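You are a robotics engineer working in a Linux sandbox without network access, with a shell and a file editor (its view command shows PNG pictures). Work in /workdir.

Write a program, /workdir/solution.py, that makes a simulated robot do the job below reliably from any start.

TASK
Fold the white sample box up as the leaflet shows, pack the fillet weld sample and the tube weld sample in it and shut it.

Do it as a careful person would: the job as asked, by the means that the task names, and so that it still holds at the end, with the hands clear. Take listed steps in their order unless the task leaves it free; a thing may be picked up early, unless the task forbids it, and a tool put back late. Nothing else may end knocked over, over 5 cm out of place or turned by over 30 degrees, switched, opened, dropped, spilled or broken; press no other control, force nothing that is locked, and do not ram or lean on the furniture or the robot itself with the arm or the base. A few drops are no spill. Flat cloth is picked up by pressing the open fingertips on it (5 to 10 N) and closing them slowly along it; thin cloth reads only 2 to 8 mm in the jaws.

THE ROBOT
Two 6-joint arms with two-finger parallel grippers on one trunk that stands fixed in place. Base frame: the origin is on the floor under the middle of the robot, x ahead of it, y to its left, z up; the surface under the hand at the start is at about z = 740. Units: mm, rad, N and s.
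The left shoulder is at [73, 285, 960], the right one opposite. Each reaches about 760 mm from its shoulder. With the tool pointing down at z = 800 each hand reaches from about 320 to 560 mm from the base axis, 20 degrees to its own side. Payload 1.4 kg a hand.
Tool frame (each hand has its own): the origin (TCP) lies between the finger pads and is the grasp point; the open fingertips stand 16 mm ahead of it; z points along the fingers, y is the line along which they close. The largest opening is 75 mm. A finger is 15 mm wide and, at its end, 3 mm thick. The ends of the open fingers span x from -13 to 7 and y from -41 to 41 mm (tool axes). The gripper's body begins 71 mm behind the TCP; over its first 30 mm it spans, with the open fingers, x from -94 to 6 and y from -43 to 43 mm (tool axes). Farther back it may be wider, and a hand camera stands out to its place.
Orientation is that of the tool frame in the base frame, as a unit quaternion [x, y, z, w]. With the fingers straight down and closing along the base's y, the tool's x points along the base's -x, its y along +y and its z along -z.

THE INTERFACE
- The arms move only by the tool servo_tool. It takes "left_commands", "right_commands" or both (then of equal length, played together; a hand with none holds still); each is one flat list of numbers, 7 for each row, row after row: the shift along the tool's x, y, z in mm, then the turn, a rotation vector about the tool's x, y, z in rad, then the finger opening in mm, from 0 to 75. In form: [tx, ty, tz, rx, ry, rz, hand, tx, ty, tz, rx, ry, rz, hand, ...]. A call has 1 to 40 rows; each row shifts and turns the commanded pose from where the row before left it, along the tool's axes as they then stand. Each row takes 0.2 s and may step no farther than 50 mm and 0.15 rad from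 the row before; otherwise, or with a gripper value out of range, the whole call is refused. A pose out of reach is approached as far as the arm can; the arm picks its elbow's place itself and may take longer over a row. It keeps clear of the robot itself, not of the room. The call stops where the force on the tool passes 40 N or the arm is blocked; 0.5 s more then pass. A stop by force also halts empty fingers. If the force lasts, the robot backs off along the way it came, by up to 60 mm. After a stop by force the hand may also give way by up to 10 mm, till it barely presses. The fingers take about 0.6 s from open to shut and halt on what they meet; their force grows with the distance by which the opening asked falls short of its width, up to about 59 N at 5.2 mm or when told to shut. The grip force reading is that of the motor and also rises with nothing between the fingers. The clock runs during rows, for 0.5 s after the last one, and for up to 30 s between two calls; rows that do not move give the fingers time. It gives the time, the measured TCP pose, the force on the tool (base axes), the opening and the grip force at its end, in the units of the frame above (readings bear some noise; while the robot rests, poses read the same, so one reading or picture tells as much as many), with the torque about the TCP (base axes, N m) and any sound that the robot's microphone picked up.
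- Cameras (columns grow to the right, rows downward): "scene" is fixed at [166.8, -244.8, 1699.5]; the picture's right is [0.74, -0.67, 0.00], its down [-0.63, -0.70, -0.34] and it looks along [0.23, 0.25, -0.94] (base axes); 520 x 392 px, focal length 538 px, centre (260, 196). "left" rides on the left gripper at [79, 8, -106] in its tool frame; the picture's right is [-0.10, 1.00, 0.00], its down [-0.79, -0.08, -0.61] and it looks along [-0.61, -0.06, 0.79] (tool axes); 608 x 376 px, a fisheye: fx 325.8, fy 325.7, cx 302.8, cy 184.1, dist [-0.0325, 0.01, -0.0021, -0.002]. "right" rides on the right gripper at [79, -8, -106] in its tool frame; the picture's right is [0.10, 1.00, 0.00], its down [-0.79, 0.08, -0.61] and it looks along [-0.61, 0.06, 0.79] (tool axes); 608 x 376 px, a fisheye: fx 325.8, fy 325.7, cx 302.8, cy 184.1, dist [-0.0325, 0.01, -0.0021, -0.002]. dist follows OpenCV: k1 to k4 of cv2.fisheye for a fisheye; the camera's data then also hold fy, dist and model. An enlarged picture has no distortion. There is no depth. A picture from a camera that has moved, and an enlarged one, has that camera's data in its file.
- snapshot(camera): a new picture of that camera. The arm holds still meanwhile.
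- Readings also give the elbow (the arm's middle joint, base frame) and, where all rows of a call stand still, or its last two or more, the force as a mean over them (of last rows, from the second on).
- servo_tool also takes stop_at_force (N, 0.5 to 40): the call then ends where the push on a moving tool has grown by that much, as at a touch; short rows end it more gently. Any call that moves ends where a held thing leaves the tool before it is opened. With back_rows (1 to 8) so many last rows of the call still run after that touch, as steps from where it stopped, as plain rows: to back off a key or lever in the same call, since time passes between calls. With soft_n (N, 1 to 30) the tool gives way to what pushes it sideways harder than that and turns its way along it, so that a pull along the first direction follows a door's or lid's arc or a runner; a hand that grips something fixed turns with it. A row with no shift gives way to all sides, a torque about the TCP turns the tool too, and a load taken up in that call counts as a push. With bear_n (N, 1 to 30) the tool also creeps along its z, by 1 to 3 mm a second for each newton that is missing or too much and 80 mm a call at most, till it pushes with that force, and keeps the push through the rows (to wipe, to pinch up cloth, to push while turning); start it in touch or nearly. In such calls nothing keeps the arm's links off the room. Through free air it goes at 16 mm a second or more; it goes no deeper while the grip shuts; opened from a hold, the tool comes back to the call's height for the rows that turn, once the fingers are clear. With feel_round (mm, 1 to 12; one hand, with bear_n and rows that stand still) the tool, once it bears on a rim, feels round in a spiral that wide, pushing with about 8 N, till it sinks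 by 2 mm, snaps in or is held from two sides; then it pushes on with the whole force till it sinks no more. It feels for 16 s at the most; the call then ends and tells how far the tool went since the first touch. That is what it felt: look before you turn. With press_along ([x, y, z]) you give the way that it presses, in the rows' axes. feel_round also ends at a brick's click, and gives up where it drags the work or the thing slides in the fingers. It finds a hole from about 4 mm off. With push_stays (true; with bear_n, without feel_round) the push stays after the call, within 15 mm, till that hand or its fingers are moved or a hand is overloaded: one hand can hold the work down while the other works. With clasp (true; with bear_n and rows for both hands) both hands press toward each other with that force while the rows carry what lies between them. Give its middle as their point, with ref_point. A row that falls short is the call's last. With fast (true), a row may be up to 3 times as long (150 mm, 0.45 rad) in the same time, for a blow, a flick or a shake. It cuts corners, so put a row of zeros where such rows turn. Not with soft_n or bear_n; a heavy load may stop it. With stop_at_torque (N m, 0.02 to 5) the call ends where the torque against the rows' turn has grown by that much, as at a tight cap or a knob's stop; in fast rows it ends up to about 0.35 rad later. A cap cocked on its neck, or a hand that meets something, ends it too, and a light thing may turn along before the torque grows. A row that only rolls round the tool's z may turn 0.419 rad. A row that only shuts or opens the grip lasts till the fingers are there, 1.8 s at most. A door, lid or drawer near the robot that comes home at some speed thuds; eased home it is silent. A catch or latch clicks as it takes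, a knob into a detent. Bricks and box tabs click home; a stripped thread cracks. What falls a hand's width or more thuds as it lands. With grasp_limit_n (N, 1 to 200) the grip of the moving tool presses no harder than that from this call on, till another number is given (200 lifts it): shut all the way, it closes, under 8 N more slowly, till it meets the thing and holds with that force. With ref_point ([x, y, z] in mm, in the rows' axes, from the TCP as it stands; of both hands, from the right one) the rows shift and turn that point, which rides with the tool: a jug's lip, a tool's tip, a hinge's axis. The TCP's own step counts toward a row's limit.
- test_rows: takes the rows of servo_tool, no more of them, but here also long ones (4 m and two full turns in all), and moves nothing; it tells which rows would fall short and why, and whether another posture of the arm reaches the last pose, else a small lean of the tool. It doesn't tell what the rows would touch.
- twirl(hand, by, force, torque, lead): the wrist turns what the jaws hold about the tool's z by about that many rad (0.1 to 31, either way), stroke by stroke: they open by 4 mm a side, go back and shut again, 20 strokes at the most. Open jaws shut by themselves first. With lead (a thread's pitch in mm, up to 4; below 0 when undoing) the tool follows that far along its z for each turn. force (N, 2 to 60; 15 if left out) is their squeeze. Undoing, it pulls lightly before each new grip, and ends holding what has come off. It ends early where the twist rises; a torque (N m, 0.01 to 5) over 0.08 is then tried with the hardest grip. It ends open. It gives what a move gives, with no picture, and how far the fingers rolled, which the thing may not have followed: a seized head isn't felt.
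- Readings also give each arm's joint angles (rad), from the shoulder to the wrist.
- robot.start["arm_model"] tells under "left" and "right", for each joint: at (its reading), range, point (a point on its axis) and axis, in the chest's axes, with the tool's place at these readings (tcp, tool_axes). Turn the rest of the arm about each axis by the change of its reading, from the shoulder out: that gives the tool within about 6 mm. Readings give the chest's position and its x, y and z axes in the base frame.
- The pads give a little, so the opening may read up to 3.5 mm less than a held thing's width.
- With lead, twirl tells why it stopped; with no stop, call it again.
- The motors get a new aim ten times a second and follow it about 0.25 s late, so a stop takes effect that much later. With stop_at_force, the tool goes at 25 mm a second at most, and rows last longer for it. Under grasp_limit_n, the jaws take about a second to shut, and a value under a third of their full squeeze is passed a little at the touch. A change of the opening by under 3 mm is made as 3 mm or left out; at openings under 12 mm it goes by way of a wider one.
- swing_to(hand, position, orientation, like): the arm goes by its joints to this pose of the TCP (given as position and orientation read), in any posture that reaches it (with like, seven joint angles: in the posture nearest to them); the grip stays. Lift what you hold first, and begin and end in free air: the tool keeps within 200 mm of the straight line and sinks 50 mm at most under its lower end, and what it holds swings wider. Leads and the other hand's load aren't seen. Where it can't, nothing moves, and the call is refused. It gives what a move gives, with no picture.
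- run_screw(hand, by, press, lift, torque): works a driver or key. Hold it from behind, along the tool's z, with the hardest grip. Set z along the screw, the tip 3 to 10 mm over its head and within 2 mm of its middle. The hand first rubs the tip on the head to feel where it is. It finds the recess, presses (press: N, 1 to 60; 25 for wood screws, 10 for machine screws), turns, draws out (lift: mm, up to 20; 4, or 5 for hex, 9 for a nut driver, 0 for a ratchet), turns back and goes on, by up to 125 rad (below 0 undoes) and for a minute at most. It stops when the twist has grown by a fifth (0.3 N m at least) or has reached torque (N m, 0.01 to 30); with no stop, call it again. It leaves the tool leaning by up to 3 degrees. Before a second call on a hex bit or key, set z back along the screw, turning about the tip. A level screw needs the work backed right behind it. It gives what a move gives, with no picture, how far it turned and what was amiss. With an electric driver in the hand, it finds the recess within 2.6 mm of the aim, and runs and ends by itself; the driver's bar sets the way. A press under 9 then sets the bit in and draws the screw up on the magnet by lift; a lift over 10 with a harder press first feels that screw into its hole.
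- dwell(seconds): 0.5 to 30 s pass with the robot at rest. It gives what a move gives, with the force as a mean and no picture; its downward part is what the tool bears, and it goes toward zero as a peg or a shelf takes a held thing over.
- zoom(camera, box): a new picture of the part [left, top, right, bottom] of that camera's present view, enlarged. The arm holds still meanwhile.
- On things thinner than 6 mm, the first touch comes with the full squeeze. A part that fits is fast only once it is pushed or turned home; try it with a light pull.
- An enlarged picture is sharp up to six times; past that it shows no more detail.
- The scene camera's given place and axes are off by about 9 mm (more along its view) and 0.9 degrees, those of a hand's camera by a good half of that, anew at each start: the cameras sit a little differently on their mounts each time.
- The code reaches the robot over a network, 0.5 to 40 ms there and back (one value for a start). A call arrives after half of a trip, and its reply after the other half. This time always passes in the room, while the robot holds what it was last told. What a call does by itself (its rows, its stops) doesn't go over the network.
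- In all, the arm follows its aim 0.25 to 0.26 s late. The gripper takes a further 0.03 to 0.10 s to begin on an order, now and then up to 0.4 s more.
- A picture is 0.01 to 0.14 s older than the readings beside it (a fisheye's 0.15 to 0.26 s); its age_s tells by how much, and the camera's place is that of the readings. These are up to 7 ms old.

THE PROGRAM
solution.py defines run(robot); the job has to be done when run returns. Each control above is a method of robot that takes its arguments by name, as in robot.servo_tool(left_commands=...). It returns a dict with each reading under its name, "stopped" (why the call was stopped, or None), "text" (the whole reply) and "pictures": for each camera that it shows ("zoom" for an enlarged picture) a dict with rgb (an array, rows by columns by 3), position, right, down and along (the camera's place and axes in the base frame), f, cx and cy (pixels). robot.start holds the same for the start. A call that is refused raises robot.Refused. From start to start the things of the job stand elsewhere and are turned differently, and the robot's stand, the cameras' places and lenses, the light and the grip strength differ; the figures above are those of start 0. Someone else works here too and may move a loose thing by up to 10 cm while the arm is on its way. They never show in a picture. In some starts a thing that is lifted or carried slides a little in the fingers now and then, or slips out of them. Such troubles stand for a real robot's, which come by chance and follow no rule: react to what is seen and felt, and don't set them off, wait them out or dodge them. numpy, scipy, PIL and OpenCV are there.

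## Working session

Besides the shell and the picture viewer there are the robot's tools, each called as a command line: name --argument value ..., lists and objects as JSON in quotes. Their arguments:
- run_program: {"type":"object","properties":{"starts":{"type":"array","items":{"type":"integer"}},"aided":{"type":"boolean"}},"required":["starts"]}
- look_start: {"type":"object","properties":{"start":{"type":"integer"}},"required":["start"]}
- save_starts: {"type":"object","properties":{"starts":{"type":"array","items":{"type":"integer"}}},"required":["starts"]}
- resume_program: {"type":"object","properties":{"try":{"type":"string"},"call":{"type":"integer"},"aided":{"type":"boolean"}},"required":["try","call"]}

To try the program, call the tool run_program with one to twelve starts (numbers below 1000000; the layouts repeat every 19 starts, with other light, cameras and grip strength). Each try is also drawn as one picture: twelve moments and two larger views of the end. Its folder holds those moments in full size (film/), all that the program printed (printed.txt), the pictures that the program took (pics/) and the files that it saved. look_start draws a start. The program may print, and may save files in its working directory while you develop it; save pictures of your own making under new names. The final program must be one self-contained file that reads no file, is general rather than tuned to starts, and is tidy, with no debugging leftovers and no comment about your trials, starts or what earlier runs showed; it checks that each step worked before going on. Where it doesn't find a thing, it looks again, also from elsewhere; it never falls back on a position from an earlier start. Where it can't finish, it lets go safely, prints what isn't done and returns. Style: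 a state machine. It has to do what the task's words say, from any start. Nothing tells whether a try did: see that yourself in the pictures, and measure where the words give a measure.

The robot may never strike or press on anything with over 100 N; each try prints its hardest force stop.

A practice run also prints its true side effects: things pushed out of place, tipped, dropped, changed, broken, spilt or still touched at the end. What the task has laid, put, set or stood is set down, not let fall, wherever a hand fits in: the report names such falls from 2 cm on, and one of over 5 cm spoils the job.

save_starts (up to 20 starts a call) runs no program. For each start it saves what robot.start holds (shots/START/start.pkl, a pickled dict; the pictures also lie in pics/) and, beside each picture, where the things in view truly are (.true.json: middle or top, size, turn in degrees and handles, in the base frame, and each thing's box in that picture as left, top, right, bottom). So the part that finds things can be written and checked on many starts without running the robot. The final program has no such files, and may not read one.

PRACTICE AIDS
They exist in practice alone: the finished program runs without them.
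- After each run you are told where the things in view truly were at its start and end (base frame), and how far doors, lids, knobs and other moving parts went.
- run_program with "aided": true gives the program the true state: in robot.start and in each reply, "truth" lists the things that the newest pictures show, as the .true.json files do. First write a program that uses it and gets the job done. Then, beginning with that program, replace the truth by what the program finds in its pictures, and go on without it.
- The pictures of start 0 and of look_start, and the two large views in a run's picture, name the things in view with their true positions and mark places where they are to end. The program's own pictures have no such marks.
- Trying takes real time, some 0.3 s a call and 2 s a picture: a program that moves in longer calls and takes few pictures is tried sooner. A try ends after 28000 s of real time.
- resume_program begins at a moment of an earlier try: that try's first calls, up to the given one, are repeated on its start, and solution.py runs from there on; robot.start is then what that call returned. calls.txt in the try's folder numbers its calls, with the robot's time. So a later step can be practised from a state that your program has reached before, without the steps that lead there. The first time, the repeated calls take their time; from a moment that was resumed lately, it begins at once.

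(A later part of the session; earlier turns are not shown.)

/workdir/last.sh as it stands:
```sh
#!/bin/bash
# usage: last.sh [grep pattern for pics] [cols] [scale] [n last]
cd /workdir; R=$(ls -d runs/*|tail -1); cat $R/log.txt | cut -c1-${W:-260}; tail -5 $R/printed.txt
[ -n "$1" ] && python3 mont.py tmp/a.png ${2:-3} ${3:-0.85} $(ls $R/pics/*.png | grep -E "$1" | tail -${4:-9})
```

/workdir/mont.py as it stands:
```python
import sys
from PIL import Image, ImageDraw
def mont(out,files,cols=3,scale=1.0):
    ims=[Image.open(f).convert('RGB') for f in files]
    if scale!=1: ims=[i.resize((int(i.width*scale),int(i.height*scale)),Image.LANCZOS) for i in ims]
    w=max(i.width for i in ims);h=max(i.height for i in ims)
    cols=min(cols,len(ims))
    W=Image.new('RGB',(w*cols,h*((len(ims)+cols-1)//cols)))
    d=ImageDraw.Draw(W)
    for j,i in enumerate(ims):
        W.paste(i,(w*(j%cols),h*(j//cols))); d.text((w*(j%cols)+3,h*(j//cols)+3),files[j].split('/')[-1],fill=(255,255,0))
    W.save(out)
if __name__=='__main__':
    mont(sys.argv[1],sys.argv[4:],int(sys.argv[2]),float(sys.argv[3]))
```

resume_program --try "064_start1" --call 440 --aided true

```text
start 1: the program ran to its end; ended at 858 s after 39 calls; force stops 0; side effects: sample box roll is still touched; sample box lid is still touched; picture: runs/066_start1/film.png
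truly, at the start (base frame, mm): white sample box middle [375.0, 14.0, 741.0], turned 35.0 degrees; fillet weld sample middle [452.0, -250.0, 749.0], turned 143.0 degrees; white sample box inside top [374.0, 16.0, 743.0], turned 35.0 degrees; tube weld sample middle [317.0, -239.0, 751.0], turned -115.0 degrees; white sample box left back ear middle [227.0, 41.0, 741.0], turned to 0.0 degrees (shut 90.0, open 0.0); white sample box back wall middle [311.0, 105.0, 741.0], turned to -0.0 degrees (shut 90.0, open 0.0); white sample box left side middle [289.0, -47.0, 741.0], turned to -0.0 degrees (shut 90.0, open 0.0); white sample box left lid wing middle [171.0, 139.0, 741.0], turned to 0.0 degrees (shut 90.0, open 0.0); white sample box lid middle [249.0, 191.0, 741.0], turned to 0.0 degrees (shut 90.0, open 0.0); white sample box right back ear middle [398.0, 163.0, 741.0], turned to 0.0 degrees (shut 90.0, open 0.0); white sample box left front ear middle [351.0, -134.0, 741.0], turned to -0.0 degrees (shut 90.0, open 0.0); white sample box right side middle [461.0, 76.0, 741.0], turned to -0.0 degrees (shut 90.0, open 0.0); white sample box front wall middle [439.0, -76.0, 741.0], turned to -0.0 degrees (shut 90.0, open 0.0); white sample box right lid wing middle [324.0, 248.0, 741.0], turned to 0.0 degrees (shut 90.0, open 0.0); white sample box wall top middle [458.0, -102.0, 741.0], turned to -0.0 degrees (shut 90.0, open 0.0); white sample box inner wall middle [476.0, -128.0, 741.0], turned to -0.0 degrees (shut 90.0, open 0.0)
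truly, at the end (base frame, mm): white sample box middle [317.0, -167.0, 741.0], turned -31.0 degrees; fillet weld sample middle [293.0, -194.0, 752.0], turned -32.0 degrees; tube weld sample middle [333.0, -135.0, 754.0], turned 149.0 degrees; white sample box wall top middle [277.0, -234.0, 800.0], turned to 85.6 degrees (shut 90.0, open 0.0); white sample box lid middle [328.0, -149.0, 848.0], turned to 50.4 degrees (shut 90.0, open 0.0); white sample box front wall middle [275.0, -237.0, 771.0], turned to 90.5 degrees (shut 90.0, open 0.0); white sample box inner wall middle [279.0, -231.0, 771.0], turned to 93.6 degrees (shut 90.0, open 0.0); white sample box left front ear middle [236.0, -210.0, 771.0], turned to 90.1 degrees (shut 90.0, open 0.0); white sample box lid flap middle [288.0, -215.0, 880.0], turned to 79.3 degrees (shut 90.0, open 0.0); white sample box right front ear middle [317.0, -259.0, 771.0], turned to 90.3 degrees (shut 90.0, open 0.0); white sample box left lid wing middle [257.0, -125.0, 833.0], turned to 87.2 degrees (shut 90.0, open 0.0); white sample box right lid wing middle [382.0, -200.0, 833.0], turned to 88.5 degrees (shut 90.0, open 0.0); white sample box left side middle [251.0, -127.0, 771.0], turned to 89.1 degrees (shut 90.0, open 0.0); white sample box right side middle [383.0, -207.0, 771.0], turned to 89.1 degrees (shut 90.0, open 0.0); white sample box back wall middle [359.0, -97.0, 771.0], turned to 90.4 degrees (shut 90.0, open 0.0); white sample box left back ear middle [316.0, -77.0, 771.0], turned to 93.6 degrees (shut 90.0, open 0.0)
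truly, parts that move: white sample box left back ear turns from 90 (shut) to 0 (open) degrees: 0 at the start, 0 to 93.7 on the way, 93.6 at the end; white sample box back wall turns from 90 (shut) to 0 (open) degrees: -0 at the start, -0.4 to 90.4 on the way, 90.4 at the end; white sample box left side turns from 90 (shut) to 0 (open) degrees: -0 at the start, -0 to 89.1 on the way, 89.1 at the end; white sample box left lid wing turns from 90 (shut) to 0 (open) degrees: 0 at the start, 0 to 87.2 on the way, 87.2 at the end; white sample box lid turns from 90 (shut) to 0 (open) degrees: 0 at the start, -0.1 to 50.4 on the way, 50.4 at the end; white sample box right back ear turns from 90 (shut) to 0 (open) degrees: 0 at the start, 0 to 90.8 on the way, 90.8 at the end; white sample box left front ear turns from 90 (shut) to 0 (open) degrees: -0 at the start, -0 to 90.1 on the way, 90.1 at the end; white sample box right side turns from 90 (shut) to 0 (open) degrees: -0 at the start, -0 to 89.6 on the way, 89.1 at the end
```

```bash
cd /workdir; cat src/g_crew.py
```

```text
OTHER = {'left': 'right', 'right': 'left'}
STANDBY = {h: pose(aim(-UP, [0, 1, 0]), [290, 330 * SIDE[h], 950]) for h in HANDS}
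HOLD_FORCE, DRAG_FORCE, TABLE_GRIP = 23.0, 8.0, 0.42
GUIDE_GAIN = np.array([0.12, 0.12, 0.35])  # N / mm
EASY, DRAG_COST = 20.0, 5.0
BETWEEN_ARMS = np.array([380.0, 0.0])
PLACES = np.array([(x, y, math.radians(yaw)) for x in range(300, 501, 25) for y in range(-175, 246, 35) for yaw in range(-45, 46, 15)])
DRAG_SPOTS = [(0, 0, 0), (30, 40, 0.5), (-30, 40, 0.5), (30, -40, 0.5), (-30, -40, 0.5)]
ROLL = ['front', 'top', 'inner', 'front ear+', 'front ear-']
FINGER_END = np.array([(x, y, z) for z, back, thick in ((16, -13, 3.2), (-8, -24, 9), (-24, -39, 16)) for x in (back, 7) for y in (0, thick)], float)


def finger_at(place, R, opening=0.0, finger=0):
    """The tool pose that puts the end of one finger's pad (finger 1 or -1, or 0 for between them) at a place."""
    return pose(R, place - R @ (TIP + [0, finger * opening / 2, -0.5]))


def against(place, normal, R, opening, finger, gap=0.0):
    """The tool pose at which a finger (0: both, shut), its end as high as a place, stands a gap off a steep plane there."""
    T = finger_at(place, R, opening, finger)
    hull = np.vstack([(FINGER_END + [0, opening / 2, 0]) * [1, s, 1] for s in ((finger,) if finger else (1, -1))])
    away = normal * [1, 1, 0] / (1 - normal[2] ** 2)
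    return pose(p=away * (gap - dot(apply(T, hull) - place, normal).min())) @ T


def holding_turns():
    """Orientations for a shut hand that presses down, and what each costs."""
    turns, costs = [], []
    for lean in (0, 18, 32, 45):
        for toward in np.arange(0, 360, 30) if lean else (0,):
            for roll in np.radians(np.arange(0, 360, 30)):
                turns.append(about(level(math.radians(toward)), lean) @ aim(-UP, level(roll)))
                costs.append((lean / 22) ** 2)
    return np.array(turns), np.array(costs)


HOLD_TURNS, HOLD_COSTS = holding_turns()


def hovering(T, height, along=0.4):
    """A pose drawn back till it is this much higher: straight up (along = 0), along its fingers (1) or in between."""
    back = (1 - along) * UP - along * T[..., :3, 2]
    T = T.copy()
    T[..., :3, 3] += back * height / back[..., 2:]
    return T


def raised(hand, T, height):
    """A pose lifted to a height over the table, and drawn toward the arm's root as far as its reach demands."""
    T = pose(p=(0, 0, max(0, TABLE + height - T[2, 3]))) @ T
    home = unit((ROOT * [1, SIDE[hand], 1] - T[:3, 3]) * [1, 1, 0])
    for _ in range(4):
        T = pose(p=home * max(0, 20 - joints_for(hand, T)[1])) @ T
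    return T


def remoteness(places, place):
    """How far the box's ends move between places, roughly."""
    return np.linalg.norm((places - place) * [1, 1, 170], axis=-1)


def detours(hand, start, goal):
    """Poses to pass through between two others, the plainest first."""
    yield []
    pairs = [[raised(hand, T, height) for T in (start, goal)] for height in (130, 190, 260)]
    yield from pairs
    yield from ([a, STANDBY[hand], b] for a, b in pairs)
    ends = joints_for(hand, np.array([start, goal, STANDBY[hand]]))[0]
    dice = np.random.default_rng(0)
    for k in range(60):
        q = dice.dirichlet([1, 1, 0.7]) @ ends + dice.normal(0, [0.2, 0.15, 0.15, 0.25, 0.25, 0.5])
        middle = raised(hand, arm_at(hand, np.clip(q, JOINT_LOW + 0.3, JOINT_HIGH - 0.3))[0], 110)
        yield [pairs[0][0]] * (k % 2) + [middle] + [pairs[0][1]] * (k // 2 % 2)


def joint_path(hand, stops):
    """Tool poses, a row apart, on the way by the joints from stop to stop."""
    q = []
    for a, b in zip(stops, stops[1:]):
        T = arm_at(hand, np.linspace(a, b, 9))[0]
        shift = np.linalg.norm(np.diff(T[:, :3, 3], axis=0), axis=1).max()
        turn = np.linalg.norm(rotvec(np.swapaxes(T[:-1, :3, :3], 1, 2) @ T[1:, :3, :3]), axis=1).max()
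        q += list(np.linspace(a, b, 1 + math.ceil(8 * max(shift / 36, turn / 0.12, 1e-3)))[1:])
    return arm_at(hand, np.array(q))[0]


class Stroke:
    """One way of doing a move: a hand, a cost, and its phases, lists of stops in the box frame from above the work to clear of it."""

    def __init__(self, hand, cost, *phases):
        self.hand, self.cost, self.phases = hand, cost, phases
        self.ways = [way for phase in phases for way in phase]


class Holds:
    """Tool poses in the box frame at which a hand could hold the box, with their costs.

    The hand comes with its fingers this far open, shuts them and pushes; the panels that it touches are no obstacles."""

    def __init__(self, T, cost, push, opening=0.0, touched=()):
        self.T, self.cost, self.push, self.opening, self.touched = np.array(T), np.array(cost), push, opening, list(touched)


def pressing(spots, push=-HOLD_FORCE * UP, height=CARD + 1, turns=slice(None)):
    """Shut fingertips on the card at one of these spots (x, y, cost)."""
    T = [pose(R, (x, y, height) - R @ TIP) for x, y, _ in spots for R in HOLD_TURNS[turns]]
    return Holds(T, [spot[2] + cost for spot in spots for cost in HOLD_COSTS[turns]], push, 0.0, ROLL * (height > 20))


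def pinching(angles, walls, alongs, force):
    """The fingers on both faces of one of these standing walls, at one of these places along it."""
    frames, T, costs = panel_poses(angles), [], []
    for wall, finger, along, (slant, cost) in itertools.product(walls, (1, -1), alongs, both_ways((14, 0.5), (28, 1.5), (42, 3.5))):
        point, axis = (np.array([*v, 0.0]) for v in PANELS[wall][1:3])
        out = cross(UP, axis)
        place = point + 38 * out + along * np.abs(axis) + 3.3 * (wall == 'front') * UP
        T.append(frames[wall] @ finger_at(place, about(UP, slant) @ aim(-out, finger * UP)))
        costs.append(cost + abs(along - alongs[0]) / 60)
    return Holds(T, costs, -force * UP, 32.0, list(walls) + ROLL * ('front' in walls))


class Job:
    """Strokes that would each do a move, the ways to hold the box meanwhile, the panels touched and the angles passed."""

    def __init__(self, strokes, holds, worked, sweep=()):
        self.strokes, self.holds, self.worked, self.sweep, self.margin = strokes, holds, worked, sweep, 0.0
        work = np.mean([stroke.ways[len(stroke.ways) // 2].T[:2, 3] for stroke in strokes], 0)
        self.place = np.array([*(BETWEEN_ARMS - (work + holds.T[:, :2, 3].mean(0)) / 2), 0.0])


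class Hold:
    """A hand that holds the box down; T is its true pose in the box frame, anchor its readings there."""

    def __init__(self, hand, T, push, opening):
        self.hand, self.T, self.push, self.opening, self.anchor = hand, T, push, opening, None

    def over(self, height):
        return hovering(self.T, height, 1.0 if self.opening else 0.0)


class Crew:
    """Both hands at work on the box: one holds it down while the other makes strokes."""

    def __init__(self, world):
        self.world, self.rig = world, world.rig
        self.hold = None

    def poses(self, hand, ways):
        B = self.world.box
        return Poses(self.world, hand, B @ np.array([w.T for w in ways]), np.array([w.opening for w in ways], float),
                     np.array([w.push for w in ways]) @ B[:3, :3].T, np.array([w.point for w in ways]))

    def readings(self, hand, ways):
        B = self.world.box
        return [Way(self.world.reading_for(hand, B @ w.T), w.opening, B[:3, :3] @ w.push, w.pace, w.point) for w in ways]

    def card(self, but=(), **changes):
        return apply(self.world.box, card_points({**self.world.angles, **changes}, but))

    def free_holds(self, hand, holds, card):
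        """The holds that are free of everything but the other hand: box poses, Poses, costs."""
        T, cost = holds.T, holds.cost + 6
        if self.hold and self.hold.hand == hand and np.array_equal(self.hold.push, holds.push):
            cost = cost - 6 * (np.abs(T - self.hold.T).max((1, 2)) < 1e-6)
        poses = Poses(self.world, hand, self.world.box @ T, holds.opening / 2, self.world.box[:3, :3] @ holds.push)
        keep = np.argsort(cost + tightness(poses.room))[:min(700, np.sum(poses.room > 0))]
        poses = poses.pick(keep)
        poses.room = np.minimum.reduce([poses.room, poses.gap_to(card, 4), poses.gap_to(self.world.clutter)])
        free = poses.room > 0
        return T[keep][free], poses.pick(free), cost[keep][free]

    def choose(self, job):
        """The cost of the roomiest stroke for a job, the stroke, and a hold to go with it."""
        card = self.card(job.worked)
        ranked = []
        for stroke in job.strokes:
            poses = self.poses(stroke.hand, stroke.ways)
            room = poses.room.min() - job.margin
            if room > 0:
                room = min(room, poses.gap_to(card, 8).min(), poses.gap_to(self.world.clutter).min())
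            if room > 0:
                ranked.append((stroke.cost + tightness(room), stroke, poses))
        best, holds = (np.inf, None, None), {}
        for own, stroke, poses in sorted(ranked, key=lambda entry: entry[0])[:14]:
            if own >= best[0]:
                break
            hand = OTHER[stroke.hand]
            if hand not in holds:
                swept = np.vstack([self.card(job.holds.touched, **angles) for angles in [{}, *job.sweep]])
                swept = swept[np.unique(swept.round(), axis=0, return_index=True)[1]]
                holds[hand] = self.free_holds(hand, job.holds, swept)
            T, held, cost = holds[hand]
            if len(T):
                total = own + cost + tightness(np.minimum(held.room, held.gap_from(poses) - job.margin))
                if total.min() < best[0]:
                    best = (total.min(), stroke, Hold(hand, T[total.argmin()], job.holds.push, job.holds.opening))
        return best

    def better_place(self, job, to_beat):
        """The place (x, y, turn) for the box that makes most room for a job, or None if none beats a cost."""
        world, home = self.world, self.world.belief.x[BOX].copy()
        places = PLACES if self.standing_walls() else PLACES[PLACES[:, 2] == 0] + [0, 0, home[2]]
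        places = places[world.free_for(places)]
        boxes, own = np.array([box_pose(place) for place in places]).reshape(-1, 1, 4, 4), np.full(len(places), np.inf)
        for stroke in job.strokes:
            T = boxes @ np.array([w.T for w in stroke.ways[::3]])
            own = np.minimum(own, stroke.cost + tightness(arm_room(world, stroke.hand, T.reshape(-1, 4, 4)).reshape(T.shape[:2]).min(1)))
        effort = DRAG_COST + remoteness(places, home) / 40
        hope = own + effort + remoteness(places, job.place) / 15
        best, tried = (to_beat, None), np.array([home])
        for k in np.argsort(hope):
            if len(tried) > 16:
                break
            if own[k] + effort[k] + 6 < best[0] and remoteness(tried, places[k]).min() > 40:
                tried = np.vstack([tried, places[k]])
                world.belief.x[BOX] = places[k]
                best = min(best, (self.choose(job)[0] + effort[k], places[k]), key=lambda entry: entry[0])
        world.belief.x[BOX] = home
        return best[1]

    def standing_walls(self):
        return [name for name in ('side+', 'side-', 'front') if self.world.angles[name] > 70]

    def shunt(self, place):
        """Slides and turns the box over the table by a standing wall."""
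        world, home, best = self.world, self.world.belief.x[BOX].copy(), (np.inf, None)
        self.release()
        boxes = np.array([box_pose(x) for x in np.linspace(home, place, 2 + int(remoteness(place, home) / 25))])
        for hand, wall in itertools.product(HANDS, self.standing_walls()):
            holds = pinching(world.angles, [wall], (0, 30, -30), 1.0)
            card = self.card(holds.touched)
            for T, cost in zip(holds.T, holds.cost):
                hold = Hold(hand, T, holds.push, holds.opening)
                poses = Poses(world, hand, np.concatenate([boxes @ T, boxes[[0, -1]] @ hold.over(50)]), hold.opening, NO_PUSH)
                room = poses.room.min()
                if room > 0:
                    room = min(room, poses.pick([0]).gap_to(card, 8)[0], poses.gap_to(world.clutter).min())
                best = min(best, (cost + tightness(room), hold), key=lambda entry: entry[0])
        hold = best[1]
        if hold is None:
            if remoteness(place, home) < 50:
                raise Trouble('no hand can move the box')
            return self.shunt((home + place) / 2)
        self.take_hold(hold)
        hand = hold.hand
        held = inv(world.tool(hand)) @ world.box
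        self.rig.move(hand, *[Way(world.reading_for(hand, B @ inv(held)), 0.0, -UP, 14) for B in boxes[1:]], rest=2)
        B = world.tool(hand) @ held
        world.belief.x[BOX] = B[0, 3], B[1, 3], math.atan2(B[1, 0], B[0, 0])
        world.nudged(4.0, 2.0)
        hold.anchor = self.rig.at[hand].copy()
        self.let_go()
        world.look(hand)

    def drag(self, place):
        """Slides the flat blank over the table under one hand's fingertips."""
        world, best = self.world, (np.inf, None)
        shift = (place - world.belief.x[BOX]) * [1, 1, 0]
        self.release()
        for hand in HANDS:
            T, poses, cost = self.free_holds(hand, pressing(DRAG_SPOTS, -DRAG_FORCE * UP), self.card())
            for part in (0.5, 1.0):
                later = Poses(world, hand, pose(p=part * shift) @ poses.T, 0.0, -DRAG_FORCE * UP + TABLE_GRIP * DRAG_FORCE * unit(shift))
                poses.room = np.minimum.reduce([poses.room, later.room, later.gap_to(world.clutter)])
            total = cost + tightness(poses.room)
            if len(T) and total.min() < best[0]:
                best = (total.min(), Hold(hand, T[total.argmin()], -DRAG_FORCE * UP, 0.0))
        hold = best[1]
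        if hold is None:
            if np.linalg.norm(shift) < 50:
                raise Trouble('no hand can slide the box')
            return self.drag(place - shift / 2)
        self.take_hold(hold)
        hand, start = hold.hand, world.tool(hold.hand)[:3, 3]
        way = world.reading_for(hand, pose(p=shift) @ world.tool(hand))
        pull = DRAG_FORCE * (TABLE_GRIP * unit(shift) - UP)
        self.rig.move(hand, Way(hold.anchor, 0.0, pull), Way(way, 0.0, pull, 12), rest=2)
        lack = np.clip(self.rig.miss(hand) @ unit(shift), 0, 30)
        self.rig.move(hand, Way(way, 0.0, pull + 0.12 * lack * unit(shift)), rest=3)
        hold.anchor = self.rig.at[hand].copy()
        world.belief.x[:2] += (world.tool(hand)[:3, 3] - start)[:2]
        world.nudged(4.0, 2.0)
        self.let_go()
        world.look(hand)

    def release(self):
        if self.hold:
            self.withdraw(OTHER[self.hold.hand])
            self.let_go()

    def standing(self, hand):
        return Poses(self.world, hand, self.world.tool(hand, self.rig.goal[hand])[None], self.rig.opening[hand], self.rig.push[hand])

    def route(self, hand, goal, opening):
        """The roomiest of a few ways through free air to a true pose: how much room it lacks, and its rows."""
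        start, other = self.world.tool(hand, self.rig.goal[hand]), self.standing(OTHER[hand])
        card, tight = self.card(), []
        for via in detours(hand, start, goal):
            stops, stretch = joints_for(hand, np.array([start] + via + [goal]))
            if stretch[1:].min() < 0:
                continue
            poses = Poses(self.world, hand, joint_path(hand, stops), max(opening, self.rig.opening[hand]), NO_PUSH)
            room = np.minimum.reduce([poses.room, poses.gap_to(card), poses.gap_to(self.world.clutter), poses.gap_from(other) + 6,
                                      poses.true[:, :, 2].min(1) - TABLE])
            lack = (np.minimum(min(room[0], room[-1]) - 1, 18) - room).max()
            rows = [Way(T, opening) for T in arm_at(hand, poses.q)[0]]
            if lack > 0 and room.min() > 0:
                tight.append((lack, rows))
            elif room.min() > 0 and self.rig.could_play({hand: rows}):
                return 0.0, rows
        tight.sort(key=lambda entry: entry[0])
        return next((entry for entry in tight[:8] if self.rig.could_play({hand: entry[1]})), (np.inf, None))

    def travel(self, hand, goal, opening):
        lack, rows = self.route(hand, goal, opening)
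        if lack > 0 and not self.hold and goal is not STANDBY[hand]:
            self.withdraw(OTHER[hand])
            lack, rows = self.route(hand, goal, opening)
        if rows is None:
            raise Trouble(f'no free way for the {hand} hand')
        stop = self.rig.play({hand: rows}, rest=2)
        if stop:
            raise Trouble(f'the {hand} hand was stopped on its way: {stop}')

    def withdraw(self, hand):
        if np.linalg.norm(self.world.tool(hand)[:3, 3] - STANDBY[hand][:3, 3]) > 25:
            self.travel(hand, STANDBY[hand], self.rig.opening[hand])

    def take_hold(self, hold):
        hand, world, rig = hold.hand, self.world, self.rig
        self.withdraw(OTHER[hand])
        self.travel(hand, world.box @ hold.over(50 if hold.opening else 70), hold.opening)
        world.look(hand)
        if hold.opening:
            self.perform(hand, [Way(hold.T, hold.opening, pace=12), Way(hold.T, 0.0, pace=6)], rest=3)
        else:
            self.perform(hand, [Way(hold.over(8), 0.0, pace=20), Way(hold.T, 0.0, -3 * UP, 4)])
        hold.anchor, self.hold = rig.at[hand].copy(), hold
        rig.move(hand, Way(hold.anchor, 0.0, world.box[:3, :3] @ hold.push))
        world.nudged(2.0, 0.8)

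    def let_go(self):
        if self.hold:
            hold, self.hold = self.hold, None
            self.rig.move(hold.hand, Way(hold.anchor, 0.0), Way(hold.anchor, hold.opening, pace=6), *self.readings(
                hold.hand, [Way(hold.over(8), pace=4), Way(hold.over(50 if hold.opening else 70), pace=20)]))
            self.world.nudged(2.0, 0.8)

    def arrange(self, job):
        """Chooses a stroke, and has the box placed and held for it."""
        cost, stroke, hold = self.choose(job)
        for _ in range(4):
            place = self.better_place(job, cost) if cost > EASY else None
            if place is None:
                break
            self.shunt(place) if self.standing_walls() else self.drag(place)
            cost, stroke, hold = self.choose(job)
        if stroke is None:
            raise Trouble(f'no room to work on the {job.worked[0]}')
        if not (self.hold and hold.hand == self.hold.hand and np.array_equal(hold.T, self.hold.T)):
            self.release()
            self.take_hold(hold)
        return stroke

    def prepare(self, job):
        """Brings a hand to the first stop of a stroke that the robot itself finds clear."""
        for _ in range(4):
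            stroke = self.arrange(job)
            self.travel(stroke.hand, self.world.box @ stroke.ways[0].T, stroke.ways[0].opening)
            self.world.look(stroke.hand)
            if self.rig.could_play(self.with_hold(stroke.hand, self.rig.track(stroke.hand, self.readings(stroke.hand, stroke.ways)))):
                return stroke
            job.margin += 7
        raise Trouble(f'the arms have no room at the {job.worked[0]}')

    def with_hold(self, hand, rows):
        """A hand's rows together with those in which the holding hand leans against its push."""
        if not self.hold or self.hold.hand == hand:
            return {hand: rows}
        push = self.world.box[:3, :3] @ self.hold.push
        return {hand: rows, self.hold.hand: [Way(self.hold.anchor, 0.0, push - 0.7 * row.push * [1, 1, 0]) for row in rows]}

    def perform(self, hand, ways, **options):
        """Plays stops given in the box frame."""
        rows = self.rig.track(hand, self.readings(hand, ways))
        for _ in range(3):
            stop = self.rig.play(self.with_hold(hand, rows), **options)
            if not stop:
                return
            if 'left the tool' not in stop and stop != 'out of reach':
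                break
            at, width = self.rig.at[hand][:3, 3], self.rig.width[hand]
            rows = rows[np.argmin([np.linalg.norm(row.T[:3, 3] - at) + abs(row.opening - width) / 2 for row in rows]):]
        raise Trouble(f'the {hand} hand was stopped at its work: {stop}')

    def lack(self, hand, way):
        """How far the fingertips are from a stop, in the box frame."""
        return apply(way.T, TIP) - apply(inv(self.world.box) @ self.world.tool(hand), TIP)

    def creep(self, hand, way, within=2.5):
        """Slides the fingertips over the table to a stop by force alone: a command far ahead of them would dig them in."""
        heading = unit(way.push * [1, 1, 0])
        for extra in np.arange(0, 3, 0.6):
            short = max(0.0, self.lack(hand, way) @ heading - 1.5)
            self.perform(hand, [Way(pose(p=-short * heading) @ way.T, way.opening, way.push + extra * (heading + 0.3 * UP), way.pace)])
            if self.lack(hand, way) @ heading < within:
                return True
        return False

    def guide(self, hand, ways, within=6.0, most=5.0):
        """Plays stops one by one, pushing harder toward each till the fingertips are there; returns what the last one lacks."""
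        extra = lack = np.zeros(3)
        for way in ways:
            for _ in range(3):
                self.perform(hand, [Way(way.T, way.opening, way.push + extra, way.pace, way.point)])
                lack = self.lack(hand, way)
                extra = np.clip(extra + lack * GUIDE_GAIN, -most, most)
                if np.linalg.norm(lack) < within:
                    break
        return lack
```

```bash
cd /workdir; W=170 ./last.sh "zoom" 3 0.8 6 | grep -v "  look\|RESEED"; cat src/j_steps.py src/k_task.py
```

```text
JOB back margin 0.0 call 452 t None
stroke left z[ 1 -5 -9] x[-10  -1  -1] hold [  0. -78.] z[ 0  5 -8] felt [-0. -1. -8.]
   . l tip [  0.8 307.1  14.6] w 0 miss [-1 -1 -2] felt [0 0 0] | S+=89 S-=89 be+=91 be-=94 fe+=90 F=90 T=86 I=94 w+=88 w-=87 fl=88 box=317,-168,741,-31,0
   . l tip [ -0.6 305.2   2.7] w 0 miss [ 1 -1 -1] felt [ 0 -1 -2] | 
   . l tip [ -0.9 297.8   3.9] w 0 miss [ 1  6 -2] felt [ 0 -2 -1] | 
   . l tip [ -0.7 296.   19.8] w 0 miss [ 1 -1  1] felt [ 0 -4 -2] | L=3
   . l tip [  1.6 292.1 124. ] w 0 miss [-2  0 -1] felt [ 0  0 -1] | L=8 fl=79 box=317,-167,741,-31,0
CKPT raised call 458 S+=89 S-=89 be+=91 be-=94 fe+=90 F=90 T=86 I=94 L=8 w+=88 w-=87 fl=79
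JOB back margin 0.0 call 462 t None
stroke left z[ 2 -7 -7] x[-10  -2  -2] hold [  0. -78.] z[ 0  5 -8] felt [-1. -2. -7.]
   . l tip [  3.8 308.7  55.1] w 0 miss [ 1  0 -1] felt [0 0 0] | 
   . l tip [  4.9 305.9   3.7] w 0 miss [ 0 -2 -3] felt [ 1 -1 -1] | 
   . l tip [  7.4 282.2   4.7] w 0 miss [-3  2 -4] felt [0 0 1] | 
   . l tip [  4.9 275.2  34.8] w 0 miss [ 0  4 -1] felt [-1  0  1] | B=3 L=16
   . l tip [  4.7 254.2  88.1] w 0 miss [0 3 0] felt [0 0 0] | B=10 L=27
   . l tip [  4.1 219.4 134.2] w 0 miss [1 1 0] felt [ 0 -1  0] | B=18 L=38
   . l tip [  3.1 172.2 167.5] w 0 miss [2 1 1] felt [ 0 -1  0] | B=33 L=42
   . l tip [ -2.  121.8 184.8] w 0 miss [ 2  3 -2] felt [-1  0  0] | B=49
   . l tip [ -4.2  72.3 178.6] w 0 miss [ 4  3 -1] felt [-1  0 -1] | B=66
   . l tip [ -4.7  43.1 169.6] w 0 miss [ 5  4 -3] felt [ 0 -1 -1] | B=76
   . l tip [ -4.9  18.6 154. ] w 0 miss [ 5  3 -2] felt [-1  0 -1] | B=86
   . l tip [ -6.7   0.7 132.2] w 0 miss [ 6 -1  2] felt [ 0 -1 -1] | B=90 L=50
CKPT lid1 call 479 S+=89 S-=89 be-=94 fe+=90 F=90 T=86 I=94 B=90 L=50 w+=88 w-=87 fl=79


def play(crew, job):
    """Makes a stroke; every second phase of it is felt through stop by stop."""
    stroke = crew.prepare(job)
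    for k, phase in enumerate(stroke.phases):
        crew.guide(stroke.hand, phase) if k % 2 else crew.perform(stroke.hand, phase)
    return stroke.hand


def lift(crew, job):
    """Takes a flat flap up by its edge, in another way each time that the finger does not get under it."""
    for _ in range(3):
        stroke = crew.prepare(job)
        hand, (near, edge, walk, rise, carry) = stroke.hand, stroke.phases
        crew.perform(hand, near)
        crew.rig.settle(hand)
        crew.perform(hand, edge[:1])
        crew.creep(hand, edge[1])
        crew.perform(hand, walk)
        if np.linalg.norm(crew.lack(hand, walk[-1])) < 14:
            crew.guide(hand, rise)
            crew.perform(hand, carry)
            break
        crew.perform(hand, [Way(pose(p=40 * UP) @ walk[-1].T, walk[-1].opening, pace=14)])
        stroke.cost += 3
    return hand


def roll(crew, job):
    """Rolls the front wall over the ears and works it down till both tabs have clicked; gives up where it jams."""
    stroke = crew.prepare(job)
    hand, (over, down, seat, leave), before = stroke.hand, stroke.phases, crew.rig.clicks
    crew.perform(hand, over)
    if any(crew.guide(hand, [way], most=8.0)[2] < -14 for way in down):
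        crew.perform(hand, [Way(pose(p=50 * UP) @ over[-1].T, over[-1].opening, pace=10)])
        return hand
    for way in seat * 3:
        crew.perform(hand, [way], rest=3)
        if crew.rig.clicks >= before + 2:
            break
    crew.perform(hand, leave)
    return hand


class Task:
    """The state machine: each state is a method, and the next one follows from what was last seen of the box."""

    def __init__(self, crew):
        self.crew, self.world, self.rig = crew, crew.world, crew.rig
        self.tries = {}
        self.samples = [Sample('fillet weld sample', (80, 40, 18), 3.0, 6.0), Sample('tube weld sample', (90, 20, 20), 20.0, 4.0)]

    def next_state(self):
        angles, tried = self.world.angles, lambda *state: self.tries.get(state, 0)
        if angles['top'] + angles['inner'] < 165 or angles['top'] < 80:
            for side in SIDES:
                if angles[side.crease] < 65:
                    return self.fold, side
            for ear in EARS:
                if angles[ear.name] < 42:
                    return self.turn_ear, ear
                if angles[ear.name] < 86 - 2 * tried(self.squash_ear, ear):
                    return self.squash_ear, ear
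            if angles['front'] < 15:
                return self.fold, FRONT
            for side in SIDES:
                if angles[side.crease] < 84 and tried(self.nudge, side) <= tried(self.roll_front, FRONT):
                    return self.nudge, side
            return self.roll_front, FRONT
        for sample in self.samples:
            if sample.berth is None:
                return self.pack, sample
        for flap in WINGS + [TUCK]:
            if angles[flap.crease] < 86:
                return self.fold, flap
        return None

    def fold(self, flap):
        start = self.world.angles[flap.crease]
        if math.radians(start) * flap.places[0][1] < 12:
            hand = lift(self.crew, flap.lift_job())
        else:
            hand = play(self.crew, flap.push_job(start))
        self.inspect(hand, flap.crease)

    def nudge(self, side):
        self.inspect(play(self.crew, side.nudge_job(self.world.angles[side.crease])), side.crease)

    def turn_ear(self, ear):
        self.inspect(play(self.crew, ear.turn_job(self.world.angles[ear.wall], self.world.angles[ear.name])), ear.name)

    def squash_ear(self, ear):
        self.inspect(play(self.crew, ear.squash_job(self.world.angles[ear.name])), ear.name)

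    def roll_front(self, front):
        angles = self.world.angles
        self.inspect(roll(self.crew, roll_job(angles['front'], angles['top'] + angles['inner'])), front.crease)

    def pack(self, sample):
        crew, world = self.crew, self.world
        other = next(s for s in self.samples if s is not sample)
        crew.release()
        self.find_samples('scene')
        berths = [b for pair in BERTHS if other.berth in (None, *pair) for b in pair if b != other.berth]
        world.clutter = other.points()
        cost, hand, pick, place, berth = plan_carry(crew, sample, berths, world.clutter)
        crew.withdraw(OTHER[hand])
        crew.travel(hand, hovering(sample.T @ pick, 70), sample.thickness + 30)
        self.find_samples(hand)
        if carry(crew, sample, hand, pick, place):
            sample.berth = berth
        world.clutter = np.zeros((0, 3))

    def inspect(self, hand, crease):
        self.world.nudged(4.0, 1.5)
        self.world.look(hand)

    def run(self):
        while state := self.next_state():
            self.tries[state] = self.tries.get(state, 0) + 1
            if self.tries[state] > 3:
                raise Trouble('tried too often')
            self.step(*state)

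    def step(self, action, thing):
        action(thing)
```

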